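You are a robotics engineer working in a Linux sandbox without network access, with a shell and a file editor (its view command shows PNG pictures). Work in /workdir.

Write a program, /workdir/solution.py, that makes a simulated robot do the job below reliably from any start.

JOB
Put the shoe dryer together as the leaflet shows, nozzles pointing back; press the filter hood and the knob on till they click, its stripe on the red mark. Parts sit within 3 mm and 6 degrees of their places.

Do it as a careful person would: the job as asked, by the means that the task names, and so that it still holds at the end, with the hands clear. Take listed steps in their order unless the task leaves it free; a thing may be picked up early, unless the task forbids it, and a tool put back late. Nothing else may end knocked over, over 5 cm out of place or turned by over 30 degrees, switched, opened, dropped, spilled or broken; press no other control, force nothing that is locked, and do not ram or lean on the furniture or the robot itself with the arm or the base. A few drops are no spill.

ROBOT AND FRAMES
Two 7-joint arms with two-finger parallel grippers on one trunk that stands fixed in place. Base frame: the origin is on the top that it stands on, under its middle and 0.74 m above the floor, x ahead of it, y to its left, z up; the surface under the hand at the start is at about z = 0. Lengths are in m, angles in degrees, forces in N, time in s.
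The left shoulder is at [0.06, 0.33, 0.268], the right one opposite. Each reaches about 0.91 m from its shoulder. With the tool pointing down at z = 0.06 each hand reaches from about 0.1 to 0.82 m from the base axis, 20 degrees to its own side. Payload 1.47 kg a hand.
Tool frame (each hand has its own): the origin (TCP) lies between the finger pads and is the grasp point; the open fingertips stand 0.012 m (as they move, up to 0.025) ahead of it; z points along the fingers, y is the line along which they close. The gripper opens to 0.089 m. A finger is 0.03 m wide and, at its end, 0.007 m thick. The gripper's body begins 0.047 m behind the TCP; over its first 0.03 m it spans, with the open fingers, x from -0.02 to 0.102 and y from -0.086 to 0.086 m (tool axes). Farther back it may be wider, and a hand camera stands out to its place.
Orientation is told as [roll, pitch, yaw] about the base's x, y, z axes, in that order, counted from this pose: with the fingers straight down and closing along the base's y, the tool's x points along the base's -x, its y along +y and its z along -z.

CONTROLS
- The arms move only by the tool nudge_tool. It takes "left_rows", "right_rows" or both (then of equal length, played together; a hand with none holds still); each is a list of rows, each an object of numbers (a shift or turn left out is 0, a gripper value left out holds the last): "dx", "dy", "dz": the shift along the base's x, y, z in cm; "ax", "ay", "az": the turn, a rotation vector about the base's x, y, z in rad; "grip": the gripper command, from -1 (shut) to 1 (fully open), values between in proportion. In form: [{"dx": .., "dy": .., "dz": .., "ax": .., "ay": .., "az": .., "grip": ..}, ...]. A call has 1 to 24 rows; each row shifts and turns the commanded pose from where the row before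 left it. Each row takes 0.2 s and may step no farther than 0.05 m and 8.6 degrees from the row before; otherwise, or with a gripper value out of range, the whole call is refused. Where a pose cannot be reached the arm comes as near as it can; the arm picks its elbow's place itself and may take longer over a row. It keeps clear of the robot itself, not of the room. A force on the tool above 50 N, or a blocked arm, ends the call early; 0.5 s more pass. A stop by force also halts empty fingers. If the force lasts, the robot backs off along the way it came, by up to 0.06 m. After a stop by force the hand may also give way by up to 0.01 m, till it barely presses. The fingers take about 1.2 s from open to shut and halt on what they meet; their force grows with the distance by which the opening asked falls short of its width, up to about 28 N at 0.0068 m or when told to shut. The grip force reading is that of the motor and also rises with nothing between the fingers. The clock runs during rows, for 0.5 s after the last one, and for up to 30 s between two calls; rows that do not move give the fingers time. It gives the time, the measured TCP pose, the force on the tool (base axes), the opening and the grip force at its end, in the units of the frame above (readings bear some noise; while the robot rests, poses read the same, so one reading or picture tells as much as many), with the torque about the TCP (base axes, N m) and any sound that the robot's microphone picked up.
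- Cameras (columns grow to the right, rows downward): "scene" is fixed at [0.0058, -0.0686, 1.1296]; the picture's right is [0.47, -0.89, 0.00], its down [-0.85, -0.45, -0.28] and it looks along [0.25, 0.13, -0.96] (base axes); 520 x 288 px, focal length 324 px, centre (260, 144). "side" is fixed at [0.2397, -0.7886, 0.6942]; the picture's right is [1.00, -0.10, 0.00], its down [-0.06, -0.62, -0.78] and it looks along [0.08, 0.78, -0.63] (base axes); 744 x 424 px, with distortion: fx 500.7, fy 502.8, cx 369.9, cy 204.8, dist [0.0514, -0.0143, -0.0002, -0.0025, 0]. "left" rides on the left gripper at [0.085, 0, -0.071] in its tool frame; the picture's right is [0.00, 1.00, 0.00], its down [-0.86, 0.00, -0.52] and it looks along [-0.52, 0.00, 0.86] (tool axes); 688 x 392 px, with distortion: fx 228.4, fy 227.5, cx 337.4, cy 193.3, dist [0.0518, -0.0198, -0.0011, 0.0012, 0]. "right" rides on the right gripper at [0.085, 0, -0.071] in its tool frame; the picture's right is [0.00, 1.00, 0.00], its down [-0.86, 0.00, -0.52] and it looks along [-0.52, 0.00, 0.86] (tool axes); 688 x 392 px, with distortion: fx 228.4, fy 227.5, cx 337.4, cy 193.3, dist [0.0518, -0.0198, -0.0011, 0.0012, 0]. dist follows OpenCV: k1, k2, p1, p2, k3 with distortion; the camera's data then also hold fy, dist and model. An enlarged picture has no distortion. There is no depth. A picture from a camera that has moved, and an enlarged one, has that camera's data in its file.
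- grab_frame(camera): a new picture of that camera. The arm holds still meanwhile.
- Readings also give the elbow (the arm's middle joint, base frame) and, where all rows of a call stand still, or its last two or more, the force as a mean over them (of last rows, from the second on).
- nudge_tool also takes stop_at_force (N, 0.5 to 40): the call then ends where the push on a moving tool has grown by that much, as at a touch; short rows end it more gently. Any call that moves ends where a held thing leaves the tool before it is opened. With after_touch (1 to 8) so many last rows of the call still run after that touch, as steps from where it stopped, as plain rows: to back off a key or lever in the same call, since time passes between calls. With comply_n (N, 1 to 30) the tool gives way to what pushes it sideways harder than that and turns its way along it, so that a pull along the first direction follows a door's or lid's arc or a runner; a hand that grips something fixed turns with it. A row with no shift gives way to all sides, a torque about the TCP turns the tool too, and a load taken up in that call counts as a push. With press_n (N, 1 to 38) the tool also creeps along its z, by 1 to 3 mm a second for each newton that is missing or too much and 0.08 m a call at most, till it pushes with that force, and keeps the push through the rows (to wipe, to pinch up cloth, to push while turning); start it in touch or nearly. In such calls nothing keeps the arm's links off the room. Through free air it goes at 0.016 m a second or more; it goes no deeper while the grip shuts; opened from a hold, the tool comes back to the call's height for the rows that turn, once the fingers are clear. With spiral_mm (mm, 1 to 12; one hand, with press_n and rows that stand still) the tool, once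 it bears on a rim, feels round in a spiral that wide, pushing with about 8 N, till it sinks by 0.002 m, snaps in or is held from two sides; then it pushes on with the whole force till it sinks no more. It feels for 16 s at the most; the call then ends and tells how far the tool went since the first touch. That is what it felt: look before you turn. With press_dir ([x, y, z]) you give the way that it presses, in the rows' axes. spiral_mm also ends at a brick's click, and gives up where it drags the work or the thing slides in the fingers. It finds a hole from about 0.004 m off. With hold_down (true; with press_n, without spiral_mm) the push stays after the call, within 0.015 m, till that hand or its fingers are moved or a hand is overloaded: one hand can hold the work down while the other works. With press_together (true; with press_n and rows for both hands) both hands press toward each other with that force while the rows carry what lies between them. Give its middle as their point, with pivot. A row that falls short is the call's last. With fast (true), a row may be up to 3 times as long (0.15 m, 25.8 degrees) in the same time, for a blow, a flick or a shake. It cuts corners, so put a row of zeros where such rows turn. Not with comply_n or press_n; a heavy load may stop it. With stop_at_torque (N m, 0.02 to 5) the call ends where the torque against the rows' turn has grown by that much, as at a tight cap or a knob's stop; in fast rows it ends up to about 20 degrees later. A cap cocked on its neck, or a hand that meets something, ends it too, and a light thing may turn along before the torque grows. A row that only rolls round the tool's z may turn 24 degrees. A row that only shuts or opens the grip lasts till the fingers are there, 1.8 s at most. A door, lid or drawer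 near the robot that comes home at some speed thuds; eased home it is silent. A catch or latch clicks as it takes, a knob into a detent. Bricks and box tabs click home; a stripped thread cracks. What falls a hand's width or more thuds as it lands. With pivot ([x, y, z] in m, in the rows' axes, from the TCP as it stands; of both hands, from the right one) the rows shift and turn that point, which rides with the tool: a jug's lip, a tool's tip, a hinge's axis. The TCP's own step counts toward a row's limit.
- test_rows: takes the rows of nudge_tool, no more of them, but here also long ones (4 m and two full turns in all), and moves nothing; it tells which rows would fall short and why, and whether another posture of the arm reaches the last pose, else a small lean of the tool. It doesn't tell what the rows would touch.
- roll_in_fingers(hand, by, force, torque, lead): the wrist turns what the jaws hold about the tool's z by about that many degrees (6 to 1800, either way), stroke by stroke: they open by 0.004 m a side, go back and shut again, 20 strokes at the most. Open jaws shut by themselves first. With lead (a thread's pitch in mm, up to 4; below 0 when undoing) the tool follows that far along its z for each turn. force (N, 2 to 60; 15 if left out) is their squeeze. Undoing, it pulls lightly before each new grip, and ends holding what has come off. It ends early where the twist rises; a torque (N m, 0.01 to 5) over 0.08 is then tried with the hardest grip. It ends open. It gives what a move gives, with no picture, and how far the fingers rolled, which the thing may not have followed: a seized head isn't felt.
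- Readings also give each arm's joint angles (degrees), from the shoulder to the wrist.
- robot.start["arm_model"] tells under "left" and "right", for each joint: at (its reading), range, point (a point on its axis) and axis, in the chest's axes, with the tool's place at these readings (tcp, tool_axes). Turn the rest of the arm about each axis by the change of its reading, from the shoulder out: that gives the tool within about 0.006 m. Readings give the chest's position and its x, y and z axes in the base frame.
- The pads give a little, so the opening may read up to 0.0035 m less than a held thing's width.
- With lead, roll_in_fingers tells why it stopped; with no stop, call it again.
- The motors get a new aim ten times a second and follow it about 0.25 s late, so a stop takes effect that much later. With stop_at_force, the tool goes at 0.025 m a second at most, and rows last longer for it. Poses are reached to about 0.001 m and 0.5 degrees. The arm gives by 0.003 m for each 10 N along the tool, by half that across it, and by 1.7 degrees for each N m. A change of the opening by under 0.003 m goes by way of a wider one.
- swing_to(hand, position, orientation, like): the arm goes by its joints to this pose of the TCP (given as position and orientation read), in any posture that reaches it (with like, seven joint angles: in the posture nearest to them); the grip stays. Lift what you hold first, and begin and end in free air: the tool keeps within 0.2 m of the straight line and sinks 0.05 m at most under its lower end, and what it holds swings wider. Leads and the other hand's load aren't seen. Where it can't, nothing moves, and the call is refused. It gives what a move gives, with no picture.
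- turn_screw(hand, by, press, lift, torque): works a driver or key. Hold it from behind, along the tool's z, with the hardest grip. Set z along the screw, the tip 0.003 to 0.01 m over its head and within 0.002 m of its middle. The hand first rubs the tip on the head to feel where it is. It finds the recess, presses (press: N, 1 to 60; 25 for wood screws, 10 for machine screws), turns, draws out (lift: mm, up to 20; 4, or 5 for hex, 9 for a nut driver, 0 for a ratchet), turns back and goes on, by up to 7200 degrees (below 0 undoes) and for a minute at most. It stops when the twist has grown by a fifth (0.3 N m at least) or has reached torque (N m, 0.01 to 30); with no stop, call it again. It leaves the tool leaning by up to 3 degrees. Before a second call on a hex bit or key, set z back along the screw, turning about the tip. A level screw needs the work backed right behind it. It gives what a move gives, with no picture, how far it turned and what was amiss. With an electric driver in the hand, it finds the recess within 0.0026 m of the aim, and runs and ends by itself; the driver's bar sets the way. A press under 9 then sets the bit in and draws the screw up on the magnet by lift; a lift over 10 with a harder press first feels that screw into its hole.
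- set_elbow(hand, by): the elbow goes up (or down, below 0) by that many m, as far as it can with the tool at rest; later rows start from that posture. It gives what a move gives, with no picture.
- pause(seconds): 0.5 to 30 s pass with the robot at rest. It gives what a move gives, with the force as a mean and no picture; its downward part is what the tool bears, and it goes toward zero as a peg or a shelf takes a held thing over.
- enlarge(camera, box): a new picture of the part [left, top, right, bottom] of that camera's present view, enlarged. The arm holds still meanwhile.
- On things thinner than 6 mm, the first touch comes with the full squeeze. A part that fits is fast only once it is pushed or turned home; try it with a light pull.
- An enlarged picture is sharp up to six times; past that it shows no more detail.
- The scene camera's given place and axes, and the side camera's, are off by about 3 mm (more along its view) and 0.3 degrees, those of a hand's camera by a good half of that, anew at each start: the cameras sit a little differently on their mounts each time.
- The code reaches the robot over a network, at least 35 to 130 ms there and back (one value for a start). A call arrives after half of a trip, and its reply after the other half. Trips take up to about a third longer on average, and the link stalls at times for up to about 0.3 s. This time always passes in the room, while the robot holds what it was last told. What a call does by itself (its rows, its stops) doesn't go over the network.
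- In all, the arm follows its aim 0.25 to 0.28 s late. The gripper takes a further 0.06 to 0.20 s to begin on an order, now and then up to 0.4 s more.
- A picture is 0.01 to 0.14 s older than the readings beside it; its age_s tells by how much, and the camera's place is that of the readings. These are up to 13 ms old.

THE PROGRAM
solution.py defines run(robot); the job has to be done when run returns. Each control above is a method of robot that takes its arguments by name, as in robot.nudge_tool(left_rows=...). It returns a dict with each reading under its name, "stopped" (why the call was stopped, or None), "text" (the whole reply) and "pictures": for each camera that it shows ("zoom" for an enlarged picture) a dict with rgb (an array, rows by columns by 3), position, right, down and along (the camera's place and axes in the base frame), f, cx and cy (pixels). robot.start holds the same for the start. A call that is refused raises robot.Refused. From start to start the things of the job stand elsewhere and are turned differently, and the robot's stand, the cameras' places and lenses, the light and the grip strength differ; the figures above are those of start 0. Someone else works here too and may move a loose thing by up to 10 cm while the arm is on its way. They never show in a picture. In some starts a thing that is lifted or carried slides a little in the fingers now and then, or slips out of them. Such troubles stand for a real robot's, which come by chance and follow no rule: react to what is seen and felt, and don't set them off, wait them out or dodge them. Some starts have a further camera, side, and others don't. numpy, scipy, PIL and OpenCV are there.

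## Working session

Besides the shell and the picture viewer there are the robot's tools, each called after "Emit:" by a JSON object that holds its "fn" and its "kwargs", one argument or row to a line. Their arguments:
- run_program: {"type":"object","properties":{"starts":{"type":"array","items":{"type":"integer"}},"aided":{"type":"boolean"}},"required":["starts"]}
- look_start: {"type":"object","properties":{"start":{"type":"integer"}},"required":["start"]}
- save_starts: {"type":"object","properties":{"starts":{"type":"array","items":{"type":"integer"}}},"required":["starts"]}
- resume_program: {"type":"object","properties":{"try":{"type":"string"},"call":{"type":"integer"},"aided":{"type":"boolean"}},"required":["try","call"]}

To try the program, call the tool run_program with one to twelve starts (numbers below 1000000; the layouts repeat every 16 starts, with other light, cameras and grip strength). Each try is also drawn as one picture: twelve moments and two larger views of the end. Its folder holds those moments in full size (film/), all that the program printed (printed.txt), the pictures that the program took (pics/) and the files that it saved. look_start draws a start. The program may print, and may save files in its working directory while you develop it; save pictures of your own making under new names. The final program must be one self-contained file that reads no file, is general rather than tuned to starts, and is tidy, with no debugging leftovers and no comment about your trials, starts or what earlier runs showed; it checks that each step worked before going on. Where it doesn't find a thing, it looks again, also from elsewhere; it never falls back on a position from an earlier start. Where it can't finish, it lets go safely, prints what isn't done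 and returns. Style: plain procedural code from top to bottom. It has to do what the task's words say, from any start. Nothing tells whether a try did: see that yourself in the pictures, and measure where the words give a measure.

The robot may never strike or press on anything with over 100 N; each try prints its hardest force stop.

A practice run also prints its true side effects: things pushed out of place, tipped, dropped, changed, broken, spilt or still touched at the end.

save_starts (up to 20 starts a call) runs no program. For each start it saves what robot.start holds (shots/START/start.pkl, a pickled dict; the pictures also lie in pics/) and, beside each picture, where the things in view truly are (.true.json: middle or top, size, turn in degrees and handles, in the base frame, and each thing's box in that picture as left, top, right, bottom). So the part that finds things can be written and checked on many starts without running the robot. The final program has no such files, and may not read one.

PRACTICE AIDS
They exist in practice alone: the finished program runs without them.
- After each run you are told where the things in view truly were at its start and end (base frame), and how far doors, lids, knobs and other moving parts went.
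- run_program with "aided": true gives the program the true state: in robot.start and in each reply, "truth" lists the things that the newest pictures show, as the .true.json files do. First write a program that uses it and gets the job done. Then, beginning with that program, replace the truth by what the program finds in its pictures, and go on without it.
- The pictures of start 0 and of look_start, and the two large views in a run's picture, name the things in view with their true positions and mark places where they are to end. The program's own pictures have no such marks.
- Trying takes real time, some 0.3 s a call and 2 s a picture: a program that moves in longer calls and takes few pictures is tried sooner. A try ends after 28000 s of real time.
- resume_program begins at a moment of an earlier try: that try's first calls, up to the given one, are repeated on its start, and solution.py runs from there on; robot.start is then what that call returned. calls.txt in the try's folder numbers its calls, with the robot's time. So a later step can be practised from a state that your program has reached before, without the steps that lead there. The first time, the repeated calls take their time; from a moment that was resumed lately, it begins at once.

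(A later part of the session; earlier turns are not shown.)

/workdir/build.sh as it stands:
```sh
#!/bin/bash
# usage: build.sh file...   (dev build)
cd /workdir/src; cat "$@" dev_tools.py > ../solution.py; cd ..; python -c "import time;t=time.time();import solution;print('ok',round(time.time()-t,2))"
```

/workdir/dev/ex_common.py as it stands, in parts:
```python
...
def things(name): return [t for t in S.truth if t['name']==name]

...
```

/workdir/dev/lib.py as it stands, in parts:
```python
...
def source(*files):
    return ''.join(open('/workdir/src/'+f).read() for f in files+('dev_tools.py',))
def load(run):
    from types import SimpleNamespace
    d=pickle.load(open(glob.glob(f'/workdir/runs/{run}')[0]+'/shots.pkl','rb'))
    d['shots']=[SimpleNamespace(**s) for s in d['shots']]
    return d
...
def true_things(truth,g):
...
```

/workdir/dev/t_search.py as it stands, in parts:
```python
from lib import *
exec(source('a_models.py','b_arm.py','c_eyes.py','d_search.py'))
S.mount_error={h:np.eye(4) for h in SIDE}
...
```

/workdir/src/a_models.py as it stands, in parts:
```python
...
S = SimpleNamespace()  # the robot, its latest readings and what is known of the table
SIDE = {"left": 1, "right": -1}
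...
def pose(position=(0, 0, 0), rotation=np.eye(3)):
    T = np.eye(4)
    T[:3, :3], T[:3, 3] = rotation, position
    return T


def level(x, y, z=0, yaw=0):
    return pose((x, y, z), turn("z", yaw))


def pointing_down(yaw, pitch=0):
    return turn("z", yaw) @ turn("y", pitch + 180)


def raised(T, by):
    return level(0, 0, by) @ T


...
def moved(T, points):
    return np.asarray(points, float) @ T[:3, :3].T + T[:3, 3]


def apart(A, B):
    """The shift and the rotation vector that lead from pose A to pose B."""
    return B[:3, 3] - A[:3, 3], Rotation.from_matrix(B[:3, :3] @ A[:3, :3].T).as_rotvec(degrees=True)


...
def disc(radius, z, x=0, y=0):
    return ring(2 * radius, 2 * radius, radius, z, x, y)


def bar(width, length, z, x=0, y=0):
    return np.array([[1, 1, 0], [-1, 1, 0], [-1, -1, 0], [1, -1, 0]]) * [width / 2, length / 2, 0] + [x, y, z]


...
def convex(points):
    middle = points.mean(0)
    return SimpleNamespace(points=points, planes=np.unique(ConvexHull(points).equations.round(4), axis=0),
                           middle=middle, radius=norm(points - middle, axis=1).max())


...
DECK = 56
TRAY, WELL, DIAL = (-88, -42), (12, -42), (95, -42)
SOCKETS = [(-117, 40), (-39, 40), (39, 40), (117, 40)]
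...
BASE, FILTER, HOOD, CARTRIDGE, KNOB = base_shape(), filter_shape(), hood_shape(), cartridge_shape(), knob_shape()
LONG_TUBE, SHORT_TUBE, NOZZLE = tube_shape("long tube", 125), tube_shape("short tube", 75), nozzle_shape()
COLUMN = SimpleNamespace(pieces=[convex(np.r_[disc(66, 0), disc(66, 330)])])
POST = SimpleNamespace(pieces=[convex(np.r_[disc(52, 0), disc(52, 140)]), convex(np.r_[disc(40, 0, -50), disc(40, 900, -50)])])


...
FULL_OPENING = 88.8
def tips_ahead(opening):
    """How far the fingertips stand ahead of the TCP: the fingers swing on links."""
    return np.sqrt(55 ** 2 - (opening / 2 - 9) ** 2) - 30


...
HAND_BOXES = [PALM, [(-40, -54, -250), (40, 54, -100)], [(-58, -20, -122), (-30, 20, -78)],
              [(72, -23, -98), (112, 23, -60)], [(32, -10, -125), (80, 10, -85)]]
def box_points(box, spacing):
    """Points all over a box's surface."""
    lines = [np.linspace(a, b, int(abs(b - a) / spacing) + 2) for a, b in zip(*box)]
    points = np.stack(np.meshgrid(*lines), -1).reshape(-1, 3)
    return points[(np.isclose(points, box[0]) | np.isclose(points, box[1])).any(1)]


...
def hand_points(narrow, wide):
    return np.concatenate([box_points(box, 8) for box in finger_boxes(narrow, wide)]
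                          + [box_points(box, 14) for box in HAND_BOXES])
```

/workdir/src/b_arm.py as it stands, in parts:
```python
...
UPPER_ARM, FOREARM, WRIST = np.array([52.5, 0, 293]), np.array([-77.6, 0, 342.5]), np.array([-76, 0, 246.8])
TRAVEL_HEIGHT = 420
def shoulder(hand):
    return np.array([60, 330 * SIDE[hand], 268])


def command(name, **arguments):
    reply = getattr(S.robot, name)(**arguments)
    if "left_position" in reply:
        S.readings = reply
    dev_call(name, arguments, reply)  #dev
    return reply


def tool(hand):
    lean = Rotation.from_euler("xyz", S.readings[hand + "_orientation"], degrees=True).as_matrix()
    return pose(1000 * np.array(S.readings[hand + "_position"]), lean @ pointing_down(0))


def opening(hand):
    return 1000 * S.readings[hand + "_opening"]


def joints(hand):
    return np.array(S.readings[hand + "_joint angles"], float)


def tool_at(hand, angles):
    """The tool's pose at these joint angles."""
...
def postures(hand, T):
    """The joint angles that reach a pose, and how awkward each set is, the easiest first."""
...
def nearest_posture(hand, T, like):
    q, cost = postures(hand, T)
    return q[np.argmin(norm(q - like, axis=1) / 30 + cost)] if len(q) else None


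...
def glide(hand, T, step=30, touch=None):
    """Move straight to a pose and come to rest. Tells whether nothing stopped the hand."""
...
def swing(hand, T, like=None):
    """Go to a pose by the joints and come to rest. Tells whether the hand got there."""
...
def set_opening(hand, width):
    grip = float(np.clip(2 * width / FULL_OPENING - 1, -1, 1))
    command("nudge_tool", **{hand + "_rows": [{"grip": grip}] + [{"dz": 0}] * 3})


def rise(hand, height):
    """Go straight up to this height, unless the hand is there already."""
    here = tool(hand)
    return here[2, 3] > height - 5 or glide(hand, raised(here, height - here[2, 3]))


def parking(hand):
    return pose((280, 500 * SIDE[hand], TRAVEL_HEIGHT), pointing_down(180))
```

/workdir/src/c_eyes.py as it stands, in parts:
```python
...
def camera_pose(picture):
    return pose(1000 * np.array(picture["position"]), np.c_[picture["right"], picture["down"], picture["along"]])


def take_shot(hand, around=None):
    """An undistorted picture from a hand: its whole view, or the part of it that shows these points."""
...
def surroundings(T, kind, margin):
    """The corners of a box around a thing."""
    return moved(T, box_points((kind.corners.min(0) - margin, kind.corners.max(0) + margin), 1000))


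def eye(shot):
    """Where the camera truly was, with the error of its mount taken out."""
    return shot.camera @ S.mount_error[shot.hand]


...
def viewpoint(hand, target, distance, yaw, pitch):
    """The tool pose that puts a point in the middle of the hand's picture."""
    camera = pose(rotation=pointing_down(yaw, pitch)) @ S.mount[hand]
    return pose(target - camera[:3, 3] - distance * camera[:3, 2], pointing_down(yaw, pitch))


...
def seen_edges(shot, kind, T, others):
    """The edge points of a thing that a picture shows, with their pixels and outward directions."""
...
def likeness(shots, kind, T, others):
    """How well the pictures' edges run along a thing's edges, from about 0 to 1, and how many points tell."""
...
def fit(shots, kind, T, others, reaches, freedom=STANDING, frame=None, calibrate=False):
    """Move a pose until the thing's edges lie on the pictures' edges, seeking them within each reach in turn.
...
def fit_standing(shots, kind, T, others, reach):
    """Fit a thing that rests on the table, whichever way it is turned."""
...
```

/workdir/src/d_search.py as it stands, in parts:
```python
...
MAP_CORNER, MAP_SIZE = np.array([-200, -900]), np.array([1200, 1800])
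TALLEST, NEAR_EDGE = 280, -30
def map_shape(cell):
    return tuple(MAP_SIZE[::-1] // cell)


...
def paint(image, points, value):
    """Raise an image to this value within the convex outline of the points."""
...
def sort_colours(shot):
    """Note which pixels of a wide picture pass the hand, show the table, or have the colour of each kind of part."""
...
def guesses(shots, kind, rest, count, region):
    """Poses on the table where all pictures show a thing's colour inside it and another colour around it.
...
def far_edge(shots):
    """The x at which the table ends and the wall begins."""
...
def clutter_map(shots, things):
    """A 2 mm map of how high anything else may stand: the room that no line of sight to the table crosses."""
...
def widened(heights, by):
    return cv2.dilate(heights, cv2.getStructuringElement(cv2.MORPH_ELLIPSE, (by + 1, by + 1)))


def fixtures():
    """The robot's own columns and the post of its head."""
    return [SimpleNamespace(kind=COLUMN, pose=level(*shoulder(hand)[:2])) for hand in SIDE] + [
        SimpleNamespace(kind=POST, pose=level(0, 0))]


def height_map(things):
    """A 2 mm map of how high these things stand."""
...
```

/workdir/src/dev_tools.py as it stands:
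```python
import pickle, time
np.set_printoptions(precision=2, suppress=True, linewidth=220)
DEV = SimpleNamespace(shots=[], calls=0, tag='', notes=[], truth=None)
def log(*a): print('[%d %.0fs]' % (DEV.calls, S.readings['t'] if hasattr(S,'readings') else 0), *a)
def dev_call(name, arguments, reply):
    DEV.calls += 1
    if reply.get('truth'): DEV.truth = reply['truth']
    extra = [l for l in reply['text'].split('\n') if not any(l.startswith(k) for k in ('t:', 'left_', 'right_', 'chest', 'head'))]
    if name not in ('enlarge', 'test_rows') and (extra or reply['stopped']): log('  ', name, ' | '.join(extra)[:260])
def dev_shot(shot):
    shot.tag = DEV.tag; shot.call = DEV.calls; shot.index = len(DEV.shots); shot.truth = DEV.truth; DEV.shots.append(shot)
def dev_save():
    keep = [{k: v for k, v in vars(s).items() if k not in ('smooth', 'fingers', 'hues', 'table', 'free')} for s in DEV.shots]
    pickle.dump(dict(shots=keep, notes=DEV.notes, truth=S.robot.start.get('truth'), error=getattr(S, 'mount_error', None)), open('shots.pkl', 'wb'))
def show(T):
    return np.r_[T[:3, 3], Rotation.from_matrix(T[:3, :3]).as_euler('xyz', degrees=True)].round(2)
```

View /workdir/pics/m.png

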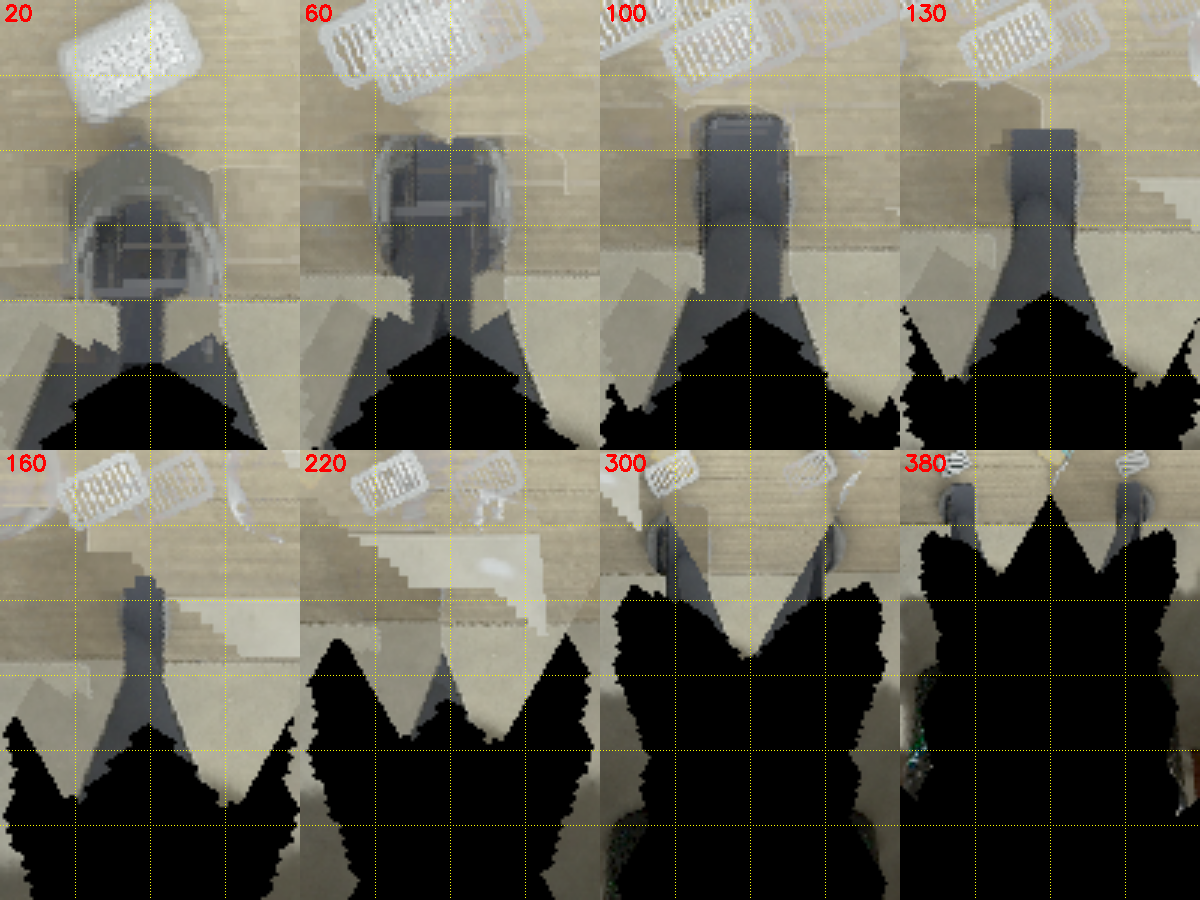

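```bash
cd /workdir/src
python - <<'E'
s=open('a_models.py').read()
s=s.replace('''POST = SimpleNamespace(pieces=[convex(np.r_[disc(52, 0), disc(52, 140)]), convex(np.r_[disc(40, 0, -50), disc(40, 900, -50)])])
''','''POST = SimpleNamespace(pieces=[convex(np.r_[disc(52, 0), disc(52, 100)]),
                               convex(np.r_[bar(200, 70, 95, -28), bar(200, 70, 135, -28)]),
                               convex(np.r_[bar(130, 56, 135, -37), bar(130, 56, 900, -37)])])
''')
open('a_models.py','w').write(s)
E
cat > e_plan.py <<'E'
# ---------------------------------------------------------------- planning

def but(*left_out):
    return [thing for thing in S.things if not any(thing is other for other in left_out)]


def ground(things, margins):
    """Height maps of these things, the robot's stand and the wall, widened by each margin."""
    heights = height_map(things + fixtures())
    heights[:, int(S.wall - MAP_CORNER[0]) // 2:] = 2000
    return [widened(heights, margin) for margin in margins]


def depth_in(heights, points):
    """How deep the deepest of these points lies under a height map."""
    column, row = ((points[:, :2] - MAP_CORNER) / 2).round().astype(int).clip(0, MAP_SIZE // 2 - 1).T
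    return (heights[row, column] - points[:, 2]).max()


def grasps(kind, leans):
    """The ways to hold a part: the tool's pose in the part's frame, the width, and how poor the hold is."""
    found = []
    for closing, width, y, tips, cost in kind.grips:
        points = hand_points(width, min(width + 16, FULL_OPENING))
        for yaw in (closing, closing + 180):
            for lean in leans:
                R = pointing_down(yaw, lean)
                height = tips + 10 * np.cos(np.radians(lean)) + 15 * abs(np.sin(np.radians(lean)))
                T = pose((0, y, height) + (10 - tips_ahead(width)) * R[:, 2], R)
                body = moved(inv(T), kind.points)
                if not any(((body > np.subtract(low, 3)) & (body < np.add(high, 3))).all(1).any() for low, high in HAND_BOXES):
                    blind = kind is NOZZLE and R[1, 0] > 0
                    found.append(SimpleNamespace(pose=T, width=width, points=points, lean=lean,
                                                 cost=cost + abs(lean) / 10 + (lean / 25) ** 2 + 1.5 * blind))
    return found


def crowding(grasp, T, maps):
    """The cost of how near the hand at this pose comes to other things."""
    points = moved(T, grasp.points)
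    touching, close, near = (depth_in(heights, points) > 0 for heights in maps)
    return np.inf if touching else 4 * close + near + min(12, max(0, depth_in(S.clutter, points)) / 4)


def strain(hand, T):
    """The cost of how hard a pose is for the arm, and of going straight up from there."""
    total = 0
    for at in (T, raised(T, 120)):
        cost = postures(hand, at)[1]
        wrist = moved(at, (0, 0, -WRIST[2]))
        total += (cost[0] if len(cost) else np.inf) + (max(0, 230 - norm((wrist - shoulder(hand))[:2])) / 25) ** 2
    return total / 2 + max(0, -T[1, 3] * SIDE[hand] - 100) / 60


def effort(hand, grasp, at, maps):
    """The cost of holding a part by this grasp while the part is at this pose."""
    T = at @ grasp.pose
    if T[2, 2] > -0.4 or abs(T[2, 1]) > 0.25:
        return np.inf
    cost = crowding(grasp, T, maps)
    return cost + strain(hand, T) if np.isfinite(cost) else cost


def plans(thing, goal, leans=(0, -10, 10, -20, 20, -30, 30)):
    """The ways to take a thing to a goal in one go, the best first."""
    maps, found = ground(but(thing), (2, 6, 14)), []
    for grasp in grasps(thing.kind, leans):
        for hand in SIDE:
            cost = grasp.cost + effort(hand, grasp, thing.pose, maps)
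            for yaw in range(0, 360, thing.kind.symmetry) if cost < 40 else ():
                total = cost + effort(hand, grasp, goal @ level(0, 0, 0, yaw), maps)
                if total < 40:
                    found.append(SimpleNamespace(cost=total, hand=hand, grasp=grasp, yaw=yaw))
    return sorted(found, key=lambda plan: plan.cost)


def travel(hand, T, load=None):
    """Go up, over and down to a pose, no higher than it takes to keep the hand and its load clear."""
    ends = postures(hand, T)[0]
    if not len(ends):
        return False
    points = np.r_[hand_points(opening(hand), opening(hand))[::3], box_points(((-55, -55, -330), (55, 55, -250)), 30)]
    if load:
        points = np.r_[points, moved(load.held, load.kind.points[::5])]
    heights = np.maximum(ground(but(load), (20,))[0], S.clutter) + 25
    here, routes = tool(hand), []
    for height in range(int(min(here[2, 3], T[2, 3])), TRAVEL_HEIGHT + 40, 25):
        first, last = (raised(end, max(0, height - end[2, 3])) for end in (here, T))
        q_first, q_last = nearest_posture(hand, first, joints(hand)), nearest_posture(hand, last, ends[0])
        if q_first is None or q_last is None:
            continue
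        halfway = pose((first[:3, 3] + last[:3, 3]) / 2 - (50, 0, 0), tool_at(hand, (q_first + q_last) / 2)[:3, :3])
        q_half = nearest_posture(hand, halfway, (q_first + q_last) / 2)
        for stops in ([(last, q_last)], [(halfway, q_half), (last, q_last)])[:1 if q_half is None else 2]:
            path = [q_first] + [q for _, q in stops]
            depths = [depth_in(heights, moved(tool_at(hand, q), points))
                      for a, b in zip(path, path[1:]) for q in np.linspace(a, b, int(abs(b - a).max() / 4) + 3)[1:-1]]
            routes.append((np.clip(depths, 0, 100).sum() + height / 50 + 2 * len(stops), height, stops))
        if routes[-1][0] < height / 50 + 4.1:
            break
    if not routes:
        return False
    cost, height, stops = min(routes, key=lambda route: route[0])
    log('  travel', hand, 'h', height, 'stops', len(stops), 'hit %.0f' % (cost - height / 50 - 2 * len(stops)), stops[-1][1].round())  #dev
    if not rise(hand, height) or not all(swing(hand, at, q) for at, q in stops):
        return False
    return stops[-1][0][2, 3] < T[2, 3] + 1 or glide(hand, T)


E
cat > f_job.py <<'E'
# ---------------------------------------------------------------- the survey

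PARTS = [(BASE, 1), (NOZZLE, 4), (LONG_TUBE, 2), (SHORT_TUBE, 2), (HOOD, 1), (FILTER, 1), (CARTRIDGE, 1), (KNOB, 1)]


def view_from(hand, x, y, z, yaw, pitch):
    """The tool pose for a camera place that is given for the left hand and mirrored for the right."""
    R = pointing_down(yaw * SIDE[hand], pitch)
    return pose((x, y * SIDE[hand], z) - R @ S.mount[hand][:3, 3], R)


def wide_shots(hand, views):
    shots = []
    for view in views:
        if travel(hand, view_from(hand, *view)):
            shots.append(take_shot(hand))
            sort_colours(shots[-1])
    return shots


def search(shots, kind, count):
    """Find up to so many things of a kind that aren't known yet."""
    region = cv2.resize(ground(S.things, (4,))[0], map_shape(4)[::-1], interpolation=cv2.INTER_NEAREST) == 0
    region[:, :(NEAR_EDGE - MAP_CORNER[0]) // 4] = False
    found = []
    for T in guesses(shots, kind, np.eye(4), count + (2 if kind is BASE else 10), region):
        best = sorted(shots, key=lambda shot: -seen_edges(shot, kind, T, S.things).count
                      / norm(eye(shot)[:3, 3] - T[:3, 3]) ** 2)[:4]
        T = fit_standing(best, kind, T, S.things, 12)
        found.append((likeness(best, kind, T, S.things)[0], T))
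    for score, T in sorted(found, key=lambda item: -item[0]):
        if count and score > 0.36 and all(norm(moved(T, kind.middle) - moved(other.pose, other.kind.middle)) > 25
                                          for other in S.things):
            S.things.append(SimpleNamespace(kind=kind, pose=T, place=None, held=None))
            count -= 1
    log('search', kind.name, np.array(sorted([f[0] for f in found], reverse=True)[:6]))  #dev


def calibrate(hand):
    """Look at the base from three sides to learn where it is and how this hand's camera sits."""
    shots = []
    for yaw, pitch, distance in ((180, 25, 300), (100, 0, 260), (260, 0, 260), (180, -10, 240)):
        T = viewpoint(hand, moved(S.base.pose, BASE.middle), distance + 60, yaw, pitch)
        if strain(hand, T) < 6 and travel(hand, T):
            shots.append(take_shot(hand, surroundings(S.base.pose, BASE, 5)))
    shots += [shot for shot in S.survey if shot.hand == hand]
    S.base.pose = fit(shots, BASE, S.base.pose, but(S.base), (8, 4, 2.5, 1.5, 1.5), calibrate=True)
    log('calibrated', hand, len(shots), show(S.mount_error[hand]), show(S.base.pose), likeness(shots, BASE, S.base.pose, but(S.base)))  #dev


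def survey():
    DEV.tag = 'survey'  #dev
    S.survey = []
    for hand in SIDE:
        rise(hand, TRAVEL_HEIGHT)
    for hand in list(SIDE) + ["left"]:
        if norm(apart(tool(hand), parking(hand))[0]) > 10:
            swing(hand, parking(hand))
    for hand in SIDE:
        S.survey += wide_shots(hand, [(330, 440, 550, 180, 28), (280, 450, 540, 90, 20), (360, 150, 550, 180, 28),
                                      (150, 80, 500, 240, 25)])
        travel(hand, parking(hand))
    S.wall = far_edge(S.survey)
    for hand in SIDE:
        S.survey += wide_shots(hand, [(S.wall - 170, 380, 500, 180, 10), (S.wall - 170, 80, 500, 180, 10)])
        travel(hand, parking(hand))
    for kind, count in PARTS:
        search(S.survey, kind, count)
    S.base = S.things[0]
    S.clutter = clutter_map(S.survey, S.things)
    log('wall', S.wall, 'found', len(S.things))  #dev
    DEV.tag = 'calibrate'  #dev
    for hand in SIDE:
        calibrate(hand)
        travel(hand, parking(hand))


# ---------------------------------------------------------------- one part

def height_of(kind, T):
    return moved(T, kind.corners)[:, 2].max()


def pick(thing, plan):
    hand, grasp, kind = plan.hand, plan.grasp, thing.kind
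    DEV.tag = 'pick ' + kind.name  #dev
    wide = min(grasp.width + 16, FULL_OPENING)
    T = thing.pose @ grasp.pose
    above = height_of(kind, thing.pose) + 45 - T[2, 3]
    set_opening(hand, FULL_OPENING)
    assert travel(hand, raised(T, above))
    shot = take_shot(hand, surroundings(thing.pose, kind, 25))
    old = thing.pose
    thing.pose = fit([shot], kind, thing.pose, but(thing), (6, 3, 1.5, 1))
    log('look', show(thing.pose), show(inv(old) @ thing.pose), likeness([shot], kind, thing.pose, but(thing)))  #dev
    T = thing.pose @ grasp.pose
    set_opening(hand, wide)
    glide(hand, raised(T, above - 15))
    glide(hand, raised(T, 8), touch=6)
    glide(hand, T, touch=6)
    log('at grasp', *apart(T, tool(hand)))  #dev
    set_opening(hand, 0)
    thing.held = inv(tool(hand)) @ thing.pose
    shot = take_shot(hand, surroundings(thing.pose, kind, 10))
    old = thing.pose
    thing.pose = fit([shot], kind, thing.pose, but(thing), (3, 1.5, 1))
    thing.held = inv(tool(hand)) @ thing.pose
    log('closed', opening(hand), S.readings[hand + '_grip_force'], S.readings[hand + '_contact_force'], show(inv(old) @ thing.pose), likeness([shot], kind, thing.pose, but(thing)))  #dev
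    log('  free fit', show(inv(thing.pose) @ measure_held(hand, thing, [shot])))  #dev
    glide(hand, raised(tool(hand), 25))


def measure_held(hand, thing, shots):
    pads = tool(hand) @ level(0, 0, 12)
    return fit(shots, thing.kind, tool(hand) @ thing.held, but(thing), (6, 3, 1.5, 1), (4, 1, 4, 1, 6, 2), pads)


def move_base(T):
    S.base.pose = T
    for thing in S.things:
        if thing.place is not None:
            thing.pose = T @ thing.place


def state(hand, T):  #dev
    d, w = apart(T, tool(hand))  #dev
    return 'off', d.round(1), w.round(1), 'F', S.readings[hand + '_contact_force'], S.readings[hand + '_torque'], round(opening(hand), 1)  #dev


def insert(thing, plan, place):
    hand, kind = plan.hand, thing.kind
    DEV.tag = 'insert ' + kind.name  #dev
    assert travel(hand, raised(S.base.pose @ place @ inv(thing.held), kind.entry + 25), thing)
    thing.pose = tool(hand) @ thing.held
    shots = [take_shot(hand), take_shot(hand, np.r_[surroundings(thing.pose, kind, 10), surroundings(S.base.pose @ place, kind, 25)])]
    old = S.base.pose
    move_base(fit(shots, BASE, S.base.pose, but(S.base), (4, 2, 1.5, 1)))
    log('base', show(inv(old) @ S.base.pose), likeness(shots, BASE, S.base.pose, but(S.base)))  #dev
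    now = measure_held(hand, thing, shots[1:])
    log('held', show(inv(thing.pose) @ now), likeness(shots[1:], kind, now, but(thing)), likeness(shots[1:], kind, thing.pose, but(thing)), opening(hand))  #dev
    if norm(apart(now, thing.pose)[0]) > 1.5: thing.held = inv(tool(hand)) @ now
    T = S.base.pose @ place @ inv(thing.held)
    for height in (kind.entry + 12, kind.entry + 4):
        glide(hand, raised(T, height), touch=6)
    log('  rim', *state(hand, T))  #dev
    ok = glide(hand, raised(T, kind.entry - 5), 2, touch=6)
    log('  in', ok, *state(hand, T))  #dev
    ok = glide(hand, raised(T, -4), 2, touch=5)
    log('  down', ok, *state(hand, T))  #dev
    for force in (10, 20, 30) if kind in (HOOD, KNOB) else (8,):
        command("nudge_tool", **{hand + "_rows": [{"dz": 0}] * 8}, press_n=force, press_dir=[0, 0, -1])
        log('  press', force, *state(hand, T))  #dev
    set_opening(hand, min(plan.grasp.width + 12, FULL_OPENING))
    log('  open', *state(hand, T))  #dev
    thing.place, thing.held, thing.pose = place, None, S.base.pose @ place
    DEV.tag = 'check ' + kind.name  #dev
    glide(hand, raised(tool(hand), height_of(kind, thing.pose) + 50 - tool(hand)[2, 3]))
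    set_opening(hand, FULL_OPENING)
    shot = take_shot(hand, surroundings(thing.pose, kind, 25))
    now = fit([shot], kind, thing.pose, but(thing), (5, 2.5, 1.5, 1), (3, 3, 3, 2, 2, 6))
    log('check', show(inv(thing.pose) @ now), likeness([shot], kind, now, but(thing)))  #dev


def run(robot):
    S.robot, S.readings = robot, robot.start
    S.mount = {hand: inv(tool(hand)) @ camera_pose(robot.start["pictures"][hand]) for hand in SIDE}
    S.mount_error = {hand: np.eye(4) for hand in SIDE}
    S.things, S.wall, S.clutter = [], 560, np.full(map_shape(2), TALLEST, np.float32)
    try:
        survey()
        inner, outer = SOCKETS[1:3], SOCKETS[::3]
        steps = [(FILTER, [level(*TRAY, DECK)]), (HOOD, [level(*TRAY, DECK)]), (CARTRIDGE, [level(*WELL, DECK)]),
                 (KNOB, [level(*DIAL, DECK)]), (LONG_TUBE, [level(*at, DECK) for at in inner]),
                 (SHORT_TUBE, [level(*at, DECK) for at in outer]),
                 (NOZZLE, [level(*at, DECK + 75) for at in outer] + [level(*at, DECK + 125) for at in inner])]
        last = None
        for kind, places in steps:
            for place in places:
                options = [(plan, thing) for thing in S.things if thing.kind is kind and thing.place is None
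                           for plan in plans(thing, S.base.pose @ place)[:1]]
                plan, thing = min(options, key=lambda option: option[0].cost)
                log('====', kind.name, plan.hand, 'cost %.1f' % plan.cost, 'lean', plan.grasp.lean, 'width', plan.grasp.width)  #dev
                if last and last != plan.hand:
                    travel(last, parking(last))
                last = plan.hand
                pick(thing, plan)
                insert(thing, plan, place @ level(0, 0, 0, plan.yaw))
        travel(last, parking(last))
    finally:
        dev_save()  #dev
E
python - <<'E'
s=open('b_arm.py').read()
s=s.replace("pose((280, 500 * SIDE[hand]","pose((280, 450 * SIDE[hand]")
open('b_arm.py','w').write(s)
s=open('dev_tools.py').read()
s=s.replace("for k in ('t:', 'left_', 'right_', 'chest', 'head'))]","for k in ('t:', 'left_', 'right_', 'chest', 'head', 'left joints', 'right joints', 'stops so far'))]")
open('dev_tools.py','w').write(s)
E
cd ..; cat > dev/t_plan.py <<'E'
from lib import *
import json
exec(source('a_models.py','b_arm.py','c_eyes.py','d_search.py','e_plan.py'))
for k in map(int,sys.argv[1:]):
    T={}
    for f in glob.glob(f'/workdir/shots/{k}/pics/*.true.json'):
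        for t in json.load(open(f))['things']: T[t['name']+str(t['centre'])]=t
    S.things=[SimpleNamespace(kind=a,pose=b,place=None) for a,b in true_things(T.values(),globals())]
    S.base=[t for t in S.things if t.kind is BASE][0]; S.wall=648 if k==1 else 748; S.clutter=np.zeros(map_shape(2),np.float32)
    for t in T.values():
        if t['name']=='leaflet':
            for u in range(0,193,4): paint(S.clutter,(moved(level(t['centre'][0]*1e3,t['centre'][1]*1e3,0,t['yaw']),bar(420,193-u,0,0,u/2))[:,:2]-MAP_CORNER)/2,u*1.6+10)
        if t['name']=='new brush': paint(S.clutter,(bar(110,50,0,*np.array(t['centre'][:2])*1e3)[:,:2]-MAP_CORNER)/2,125)
    inner, outer = SOCKETS[1:3], SOCKETS[::3]
    steps = [(FILTER, [level(*TRAY, DECK)]), (HOOD, [level(*TRAY, DECK)]), (CARTRIDGE, [level(*WELL, DECK)]),
                 (KNOB, [level(*DIAL, DECK)]), (LONG_TUBE, [level(*at, DECK) for at in inner]),
                 (SHORT_TUBE, [level(*at, DECK) for at in outer]),
                 (NOZZLE, [level(*at, DECK + 75) for at in outer] + [level(*at, DECK + 125) for at in inner])]
    out=[]; t0=time.time()
    for kind,places in steps:
        for place in places:
            c=[t for t in S.things if t.kind is kind and t.place is None]
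            if not c: out.append(kind.name[:2]+'?'); continue
            o=[(p,t) for t in c for p in plans(t,S.base.pose@place)[:1]]
            if o:
                p,t=min(o,key=lambda x:x[0].cost); out.append('%s:%s%.0f/%d/%d'%(kind.name[-4:],p.hand[0],p.cost,p.grasp.lean,p.grasp.width))
            else: t=c[0]; out.append(kind.name[-4:]+':NONE')
            t.place=place; t.pose=S.base.pose@place
    print(k,' '.join(out),round(time.time()-t0))
E
cd dev; (python t_plan.py 0 1 2 3 4 5 6 7 > /tmp/a.txt &) ; python t_plan.py 8 9 10 11 12 13 14 15 > /tmp/b.txt; sleep 5; cat /tmp/a.txt /tmp/b.txt
```

```text
0 lter:l4/-20/40 hood:l5/0/53 idge:r2/-10/25 knob:r2/-10/31 tube:r0/0/34 tube:l0/0/34 tube:l0/0/34 tube:r1/0/34 zzle:r0/0/38 zzle:l0/0/38 zzle:l0/0/38 zzle:r2/0/38 5
1 lter:l2/0/40 hood:NONE idge:l0/0/25 knob:l3/0/31 tube:r0/0/34 tube:l0/0/34 tube:l0/0/34 tube:r4/0/34 zzle:r0/0/38 zzle:r2/0/38 zzle:l0/0/38 zzle:l5/0/38 7
2 lter:l8/-30/70 hood:r19/-20/83 idge:l0/0/25 knob:r0/0/31 tube:r0/0/34 tube:l0/0/34 tube:r0/0/34 tube:l5/-20/34 zzle:l0/0/38 zzle:r0/0/38 zzle:l0/0/38 zzle:l2/0/38 4
3 lter:l0/0/40 hood:l9/-20/53 idge:r0/0/25 knob:r3/-10/31 tube:r0/0/34 tube:l0/0/34 tube:l0/0/34 tube:r2/-10/34 zzle:l0/0/38 zzle:r0/0/38 zzle:l0/0/38 zzle:r1/0/38 5
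4 lter:l0/0/40 hood:r7/10/53 idge:r0/0/25 knob:l0/0/31 tube:l0/0/34 tube:l2/0/34 tube:l0/0/34 tube:r0/0/34 zzle:l0/0/38 zzle:r0/0/38 zzle:r1/0/38 zzle:l2/-10/38 5
5 lter:l1/0/40 hood:l9/-20/53 idge:l1/0/25 knob:l4/0/31 tube:l0/0/34 tube:r6/-30/48 tube:r0/0/34 tube:l2/0/34 zzle:l0/0/38 zzle:r1/0/38 zzle:l1/-10/38 zzle:r2/10/38 5
6 lter:l0/0/40 hood:r10/20/53 idge:r1/-10/25 knob:r1/-10/31 tube:l0/0/34 tube:r0/0/34 tube:l0/0/34 tube:r1/-10/34 zzle:r0/0/38 zzle:r0/0/38 zzle:l0/0/38 zzle:l0/0/38 5
7 lter:l2/0/70 hood:l10/30/53 idge:r0/0/25 knob:l2/0/31 tube:l0/0/34 tube:r0/0/34 tube:r0/0/34 tube:l3/-20/34 zzle:l0/0/38 zzle:r0/0/38 zzle:r0/0/38 zzle:r3/0/38 5
8 lter:r2/0/40 hood:l8/-10/53 idge:l1/0/25 knob:r0/0/31 tube:l0/0/34 tube:NONE tube:l1/0/34 tube:r3/10/34 zzle:l0/0/38 zzle:r0/0/38 zzle:l0/0/38 zzle:l7/-10/38 5
9 lter:l1/0/40 hood:l7/0/53 idge:r0/0/25 knob:l2/0/31 tube:l0/0/34 tube:r0/0/34 tube:l0/0/34 tube:r0/0/34 zzle:l0/0/38 zzle:r0/0/38 zzle:r1/0/38 zzle:r2/0/38 7
10 lter:l0/0/40 hood:l14/-20/83 idge:l1/0/25 knob:r0/0/31 tube:l0/0/34 tube:r1/0/34 tube:r1/0/34 tube:l4/-20/34 zzle:r1/0/38 zzle:l2/0/38 zzle:r2/0/38 zzle:l3/0/38 5
11 lter:r5/0/40 hood:l5/0/53 idge:l3/-10/25 knob:r2/0/31 tube:l0/0/34 tube:r0/0/34 tube:r0/0/34 tube:l1/0/34 zzle:r0/0/38 zzle:l0/0/38 zzle:r0/0/38 zzle:l4/-10/38 5
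12 lter:l0/0/40 hood:l8/-10/53 idge:r4/-20/25 knob:r1/-10/31 tube:l1/0/34 tube:r1/0/34 tube:l0/0/34 tube:l1/0/34 zzle:l0/0/38 zzle:r0/0/38 zzle:l1/0/38 zzle:NONE 4
13 lter:l1/0/40 hood:l6/-10/53 idge:r0/0/25 knob:l3/0/31 tube:l1/10/34 tube:r5/30/34 tube:l0/0/34 tube:r0/0/34 zzle:r0/0/38 zzle:l0/0/38 zzle:r1/0/38 zzle:r1/0/38 4
14 lter:l0/0/40 hood:r7/0/53 idge:r0/0/25 knob:l7/-10/31 tube:l0/0/34 tube:r0/0/34 tube:l0/0/34 tube:r1/0/34 zzle:l0/0/38 zzle:r0/0/38 zzle:r0/0/38 zzle:l1/0/38 4
15 lter:l2/10/40 hood:l5/0/53 idge:r0/0/25 knob:r0/0/31 tube:l0/0/34 tube:r0/0/34 tube:l0/0/34 tube:r0/0/34 zzle:l2/0/38 zzle:r2/0/38 zzle:NONE zzle:NONE 5
```

```bash
cd /workdir; ./build.sh a_models.py b_arm.py c_eyes.py d_search.py e_plan.py f_job.py
```

```text
ok 0.41
```

Emit:
{"fn": "run_program", "kwargs": {
  "starts": [4],
  "aided": true
}}

```text
start 4: the program crashed; ended at 382 s after 229 calls; force stops 0; side effects: none; picture: runs/010_start4/film.png
truly, at the start (base frame, m): shoe dryer base middle [0.38, -0.01, 0.038], turned -86.0 degrees; short air tube middle [0.487, 0.274, 0.045], turned -164.0 degrees; shoe nozzle middle [0.394, 0.368, 0.043], turned 45.0 degrees; long air tube middle [0.408, 0.229, 0.07], turned -27.0 degrees; shoe nozzle middle [0.242, 0.231, 0.043], turned -156.0 degrees; long air tube middle [0.193, -0.234, 0.07], turned 143.0 degrees; shoe nozzle middle [0.402, -0.284, 0.043], turned 67.0 degrees; short air tube middle [0.421, -0.423, 0.045], turned 175.0 degrees; shoe nozzle middle [0.27, -0.405, 0.043], turned 48.0 degrees; air filter middle [0.172, -0.016, 0.01], turned 10.0 degrees; scent cartridge middle [0.59, -0.283, 0.02], turned -117.0 degrees; filter hood middle [0.222, 0.095, 0.013], turned 114.0 degrees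; timer knob middle [0.172, -0.104, 0.009], turned -174.0 degrees; leaflet middle [0.629, 0.016, 0.133], turned -90.0 degrees
truly, at the end (base frame, m): shoe dryer base middle [0.38, -0.01, 0.038], turned -86.0 degrees; short air tube middle [0.487, 0.274, 0.045], turned -164.0 degrees; shoe nozzle middle [0.394, 0.368, 0.043], turned 45.0 degrees; long air tube middle [0.417, 0.032, 0.126], turned 94.0 degrees; shoe nozzle middle [0.242, 0.231, 0.043], turned -156.0 degrees; long air tube middle [0.193, -0.234, 0.07], turned 143.0 degrees; shoe nozzle middle [0.402, -0.284, 0.043], turned 67.0 degrees; short air tube middle [0.421, -0.423, 0.045], turned 175.0 degrees; shoe nozzle middle [0.27, -0.405, 0.043], turned 48.0 degrees; air filter middle [0.332, 0.074, 0.066], turned -86.0 degrees; scent cartridge middle [0.339, -0.025, 0.076], turned 138.0 degrees; filter hood middle [0.332, 0.075, 0.069], turned 94.0 degrees; timer knob middle [0.345, -0.108, 0.065], turned -89.0 degrees; leaflet middle [0.629, 0.016, 0.133], turned -90.0 degrees; new brush middle [0.41, -0.515, 0.063], turned 0.0 degrees; end cap middle [0.285, -0.66, 0.095], turned 90.0 degrees
5s]    nudge_tool heard: pop
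[199 335s]   open off [ 1.4 -1.  -2.5] [ 0.2 -0.1 -0. ] F [-1.2, -0.3, 0.0] [0.02, -0.03, 0.03] 44.0
[202 339s] check [-0.45  0.38 -0.48 -0.02  0.21 -1.84] (np.float64(0.8297814911949614), 86)
[202 339s] ==== long tube left cost 0.2 lean 0 width 34
[203 342s]   travel left h 108 stops 1 hit 0 [ 11. -18.   6. 143.   2.  55.  -9.]
[206 344s] look [407.65 228.98   0.     0.     0.   153.44] [-0.36 -2.84  0.    0.    0.   -2.65] (np.float64(0.7950531849234299), 414)
[210 352s] at grasp [ 0.55 -0.08 -0.72] [0.09 0.18 0.06]
[212 354s] closed 48.0 22.2 [-0.5, 0.0, -0.2] [-0.03 -0.54  0.    0.    0.   -1.04] (np.float64(0.6266137138541356), 198)
[212 354s]   free fit [-0.29  0.01  0.13 -0.02  0.31 -0.39]
[213 356s]   travel left h 220 stops 1 hit 0 [ 46.  -1.  -6. 119.   0.  62. 135.]
[218 363s] base [-0.12  0.49  0.    0.    0.   -0.18] (np.float64(0.6651361510467787), 839)
[218 363s] held [ 0.46  0.71  0.8   0.66 -0.13  0.56] (np.float64(0.6699550693678522), 196) (np.float64(0.6258299451516423), 198) 48.0
[220 366s]   rim off [ 0.1  0.  24.7] [-0.   0.1 -0.1] F [-0.1, -0.9, -0.7] [-0.02, -0.03, -0.02] 48.0
[221 368s]   in True off [-0.3 -0.3 14.9] [-0.1 -0.1 -0.2] F [-0.8, -0.2, -0.1] [-0.05, 0.19, -0.01] 48.0
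[222 371s]    nudge_tool stopped in row 10 (left hand): the force on the tool changed by as much as was asked; the commanded pose now lies on the row's line, as far along as the tool got
[222 371s]   down False off [-0.2 -0.5 -0.1] [0.1 0.  0.4] F [-1.1, -0.2, 0.1] [0.02, 0.09, 0.02] 48.0
[223 373s]   press 8 off [-0.  -0.9 -0.1] [0.2 0.1 0.4] F [-3.4, 2.4, 7.1] [0.15, 0.24, 0.02] 48.0
[224 375s]   open off [-0.3 -0.7 -0.1] [0.1 0.  0.4] F [-0.1, -0.1, -0.5] [0.0, 0.01, -0.03] 48.0
[227 379s] check [-1.63 -0.25  0.27 -0.11  1.13 -0.29] (np.float64(0.7957177874277921), 341)
[227 379s] ==== long tube left cost 2.4 lean 0 width 34
[228 381s]   travel left h 183 stops 1 hit 0 [70. 24.  7. 93. -3. 63. 39.]
[228 381s] swing refused it found no way there; nothing moved
Traceback (most recent call last):
  File "solution.py", line 975, in run
    pick(thing, plan)
    ~~~~^^^^^^^^^^^^^
  File "solution.py", line 880, in pick
    assert travel(hand, raised(T, above))
           ~~~~~~^^^^^^^^^^^^^^^^^^^^^^^^
AssertionError
```

```bash
cd /workdir; grep -v travel runs/010_start4/printed.txt | sed 's/np.float64//g' | head -85 | cut -c1-210
```

```text
[50 76s] search base [0.63 0.21 0.17]
[50 76s] search nozzle [0.74 0.64 0.57 0.55 0.55 0.36]
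[50 76s] search long tube [0.6  0.6  0.4  0.34 0.32 0.29]
[50 76s] search short tube [0.65 0.64 0.4  0.31 0.28 0.24]
[50 76s] search filter hood [0.5  0.19 0.11 0.08 0.08 0.07]
[50 76s] search filter [0.76 0.71 0.51 0.3  0.16 0.09]
[50 76s] search cartridge [0.72 0.3  0.14]
[50 76s] search knob [0.82 0.32 0.29 0.28 0.27 0.21]
[50 76s] wall 744 found 13
[64 125s] calibrated left 10 [ 0.69 -0.37  0.31  0.24 -0.09 -0.05] [380.47  -9.74   0.     0.     0.   -85.94] ((0.6410561334129181), 13024)
[81 150s] calibrated right 10 [ 0.77  1.91 -0.42  0.01 -0.25 -0.03] [380.75  -9.84   0.     0.     0.   -85.94] ((0.7001009931409967), 13050)
[84 156s] ==== filter left cost 0.2 lean 0 width 40
[88 162s] look [172.18 -16.36   0.     0.     0.     9.58] [-0.24  1.97  0.    0.    0.    1.83] ((0.899743713095036), 770)
[92 169s] at grasp [-0.28  1.46  0.51] [-0.   -0.    0.12]
[94 171s] closed 39.9 22.7 [-0.3, 0.1, -0.1] [-0.47  1.28  0.    0.    0.   -0.1 ] ((0.8710596270577625), 695)
[94 171s]   free fit [ 0.45 -0.01  0.43  0.01 -0.14  0.03]
[101 180s] base [-0.88 -0.82  0.    0.    0.   -0.14] ((0.7900223716461224), 824)
[101 180s] held [ 0.5   0.39  0.63  0.13 -0.11 -0.11] ((0.8909985086940821), 693) ((0.8715639866921079), 693) 39.9
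[103 184s]   rim off [-0.3  0.4 13.8] [ 0.5  0.4 -0.3] F [-0.1, 1.1, -1.1] [0.0, -0.04, -0.03] 39.9
[104 186s]   in True off [ 0.2 -0.4  3.9] [ 0.  -0.1  0.2] F [-0.3, 0.3, -0.7] [0.0, 0.01, -0.03] 39.9
[105 188s]    nudge_tool stopped in row 4 (left hand): the force on the tool changed by as much as was asked; the commanded pose now lies on the row's line, as far along as the tool got
[105 188s]   down False off [ 0.1 -0.3  0.2] [-0.  -0.   0.2] F [0.2, 0.9, -0.2] [0.0, -0.01, -0.03] 39.9
[106 190s]   press 8 off [ 0.  -0.3  0.1] [ 0.  -0.1  0.3] F [-0.8, 2.2, 8.9] [0.07, 0.07, 0.02] 39.9
[107 192s]   open off [-0.1 -0.3  0.2] [-0.  -0.   0.2] F [-0.9, 0.9, -0.5] [0.01, 0.0, -0.02] 51.9
[110 196s] check [ 1.25  0.17  0.55  0.13 -0.26  0.16] ((0.9373872367047388), 726)
[110 196s] ==== filter hood right cost 7.4 lean 10 width 53
[118 208s] look [221.72  95.04   0.     0.     0.   114.43] [ 1.95 -1.95  0.    0.    0.   -0.34] ((0.8414399958874779), 668)
[122 215s] at grasp [-0.95  0.04  0.49] [ 0.09  0.04 -0.13]
[124 217s] closed 53.3 22.7 [-0.5, -0.7, 0.8] [0.25 0.9  0.   0.   0.   0.05] ((0.8682438204450469), 548)
[124 217s]   free fit [-0.13 -0.02  0.09 -0.03  0.18 -0.01]
[131 224s] base [0.86 0.4  0.   0.   0.   0.19] ((0.8647864306419398), 804)
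[131 224s] held [ 2.55 -0.26 -2.03  0.25 -6.83  0.57] ((0.2907020866630517), 530) ((-0.15342609677913477), 549) 53.0
[133 228s]   rim off [-0.2 -0.1 23.8] [0.3 0.3 0.2] F [-0.7, 0.4, -0.2] [0.0, 0.01, 0.01] 53.0
[134 230s]   in True off [ 0.3  0.6 18.1] [0.2 0.3 0.2] F [-0.9, -0.9, 5.6] [0.18, 0.06, 0.02] 53.0
[135 232s]    nudge_tool stopped in row 3 (right hand): the force on the tool changed by as much as was asked; the commanded pose now lies on the row's line, as far along as the tool got
[135 232s]   down False off [ 0.3  0.7 18. ] [0.1 0.2 0.3] F [-0.6, 0.3, 0.2] [0.09, 0.0, -0.02] 53.0
[136 234s]   press 10 off [ 1.2  2.3 16.3] [ 0.5  0.3 -0. ] F [-0.3, -0.5, 9.4] [0.28, 0.3, -0.02] 53.0
[137 236s]    nudge_tool heard: snap
[137 236s]   press 20 off [-0.1  1.2  1.3] [-0.4 -0.1  0.1] F [-5.1, -4.2, 19.9] [-0.24, 0.07, 0.02] 53.2
[138 238s]   press 30 off [-0.4  3.2 -7.1] [-0.3  0.2  0.3] F [-6.9, -5.0, 25.9] [-0.29, 0.36, 0.09] 52.8
[139 241s]   open off [-0.5  3.1 -7.1] [-0.3  0.2  0.3] F [-0.1, 0.7, -1.0] [0.01, 0.01, -0.02] 65.2
[142 245s] check [ 0.35  0.19 -0.21 -0.14 -0.05 -0.5 ] ((0.9121545161074656), 668)
[142 245s] ==== cartridge right cost 0.3 lean 0 width 25
[149 254s] look [ 590.29 -282.67    0.      0.      0.     -8.07] [-2.26  1.33  0.    0.    0.    7.57] ((0.711389247586296), 117)
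[153 262s] at grasp [ 0.61 -0.13 -0.29] [-0.1   0.2   0.07]
[155 264s] closed 25.2 22.9 [0.0, 0.3, -0.3] [ 0.61 -0.07  0.    0.    0.   -4.49] ((0.48666505446966335), 71)
[155 264s]   free fit [ 0.42  0.97 -0.83  0.76 -0.11  0.02]
[164 277s] base [ 0.12  0.06  0.    0.    0.   -0.05] ((0.6768907948197637), 1087)
[164 277s] held [-0.38  0.43 -2.    1.53 -0.51  0.01] ((0.269401471672821), 63) ((0.11675048353775355), 71) 25.2
[166 281s]   rim off [-0.8  0.8 19.8] [-0.   0.   0.1] F [0.0, 0.0, -0.9] [-0.01, -0.01, 0.0] 25.2
[167 283s]   in True off [ 0.9 -0.4 10.3] [0.2 0.1 0.1] F [-2.9, 1.1, -0.8] [0.03, 0.1, 0.02] 25.2
[168 285s]    nudge_tool stopped in row 8 (right hand): the force on the tool changed by as much as was asked; the commanded pose now lies on the row's line, as far along as the tool got
[168 285s]   down False off [ 0.6 -0.2  0.8] [-0.   0.   0.1] F [-0.1, -0.2, 0.5] [-0.04, 0.01, 0.0] 25.2
[169 288s]   press 8 off [0.6 0.3 0.7] [ 0.  -0.2 -0.3] F [-2.8, -1.3, 8.5] [-0.12, 0.07, 0.02] 25.2
[170 290s]   open off [0.6 0.2 0.8] [-0.  -0.1 -0.4] F [-0.2, -0.6, 0.5] [-0.03, -0.02, 0.01] 37.0
[173 294s] check [-0.61  0.45  0.5   0.12  0.08  0.13] ((0.5543963862053387), 74)
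[173 294s] ==== knob left cost 0.5 lean 0 width 31.8
[179 303s] look [ 172.5  -104.14   -0.      0.      0.   -173.64] [-1.03 -2.66  0.    0.    0.   -7.13] ((0.8715822954981955), 116)
[183 310s] at grasp [-0.1   0.24 -0.67] [ 0.04  0.28 -0.26]
[185 312s] closed 34.5 22.8 [-0.3, 1.1, -0.2] [-0.04  0.15  0.    0.    0.    0.14] ((0.821501643963185), 100)
[185 312s]   free fit [-0.46 -0.3  -0.66  0.1  -0.33  0.04]
[191 319s] base [-0.43 -0.67  0.    0.    0.    0.13] ((0.8039982275106022), 1149)
[191 319s] held [ 0.48 -0.16 -0.46  0.56 -0.94 -0.03] ((0.6074627762868868), 112) ((0.5716104575307963), 100) 34.5
[193 322s]   rim off [-0.4 -0.8 13.3] [-0.4 -0.4  0.2] F [0.0, -0.4, 0.4] [0.0, 0.0, 0.01] 34.5
[194 325s]   in True off [0.5 0.3 4.7] [ 0.1  0.2 -0.3] F [-0.9, -0.8, -0.2] [0.03, 0.02, -0.03] 34.5
[195 326s]    nudge_tool heard: snap | stopped in row 5 (left hand): the force on the tool changed by as much as was asked; the commanded pose now lies on the row's line, as far along as the tool got
[195 326s]   down False off [-0.   0.8  0.1] [ 0.2  0.1 -0. ] F [-1.5, 0.7, -1.2] [0.03, -0.04, 0.06] 34.5
[196 328s]   press 10 off [-0.   0.8  0.1] [ 0.2  0.1 -0. ] F [-3.9, 5.1, 10.0] [0.12, 0.05, 0.02] 34.5
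[197 331s]   press 20 off [ 1.2 -0.8 -2.5] [ 0.1 -0.2 -0. ] F [-6.2, 8.2, 19.5] [0.27, 0.08, 0.04] 33.8
[198 333s]   press 30 off [ 1.3 -0.9 -2.6] [ 0.2 -0.1 -0. ] F [-8.2, 13.0, 29.6] [0.4, 0.19, 0.06] 33.8
[199 335s]    nudge_tool heard: pop
[199 335s]   open off [ 1.4 -1.  -2.5] [ 0.2 -0.1 -0. ] F [-1.2, -0.3, 0.0] [0.02, -0.03, 0.03] 44.0
[202 339s] check [-0.45  0.38 -0.48 -0.02  0.21 -1.84] ((0.8297814911949614), 86)
[202 339s] ==== long tube left cost 0.2 lean 0 width 34
[206 344s] look [407.65 228.98   0.     0.     0.   153.44] [-0.36 -2.84  0.    0.    0.   -2.65] ((0.7950531849234299), 414)
[210 352s] at grasp [ 0.55 -0.08 -0.72] [0.09 0.18 0.06]
[212 354s] closed 48.0 22.2 [-0.5, 0.0, -0.2] [-0.03 -0.54  0.    0.    0.   -1.04] ((0.6266137138541356), 198)
[212 354s]   free fit [-0.29  0.01  0.13 -0.02  0.31 -0.39]
[218 363s] base [-0.12  0.49  0.    0.    0.   -0.18] ((0.6651361510467787), 839)
[218 363s] held [ 0.46  0.71  0.8   0.66 -0.13  0.56] ((0.6699550693678522), 196) ((0.6258299451516423), 198) 48.0
[220 366s]   rim off [ 0.1  0.  24.7] [-0.   0.1 -0.1] F [-0.1, -0.9, -0.7] [-0.02, -0.03, -0.02] 48.0
[221 368s]   in True off [-0.3 -0.3 14.9] [-0.1 -0.1 -0.2] F [-0.8, -0.2, -0.1] [-0.05, 0.19, -0.01] 48.0
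[222 371s]    nudge_tool stopped in row 10 (left hand): the force on the tool changed by as much as was asked; the commanded pose now lies on the row's line, as far along as the tool got
[222 371s]   down False off [-0.2 -0.5 -0.1] [0.1 0.  0.4] F [-1.1, -0.2, 0.1] [0.02, 0.09, 0.02] 48.0
[223 373s]   press 8 off [-0.  -0.9 -0.1] [0.2 0.1 0.4] F [-3.4, 2.4, 7.1] [0.15, 0.24, 0.02] 48.0
```

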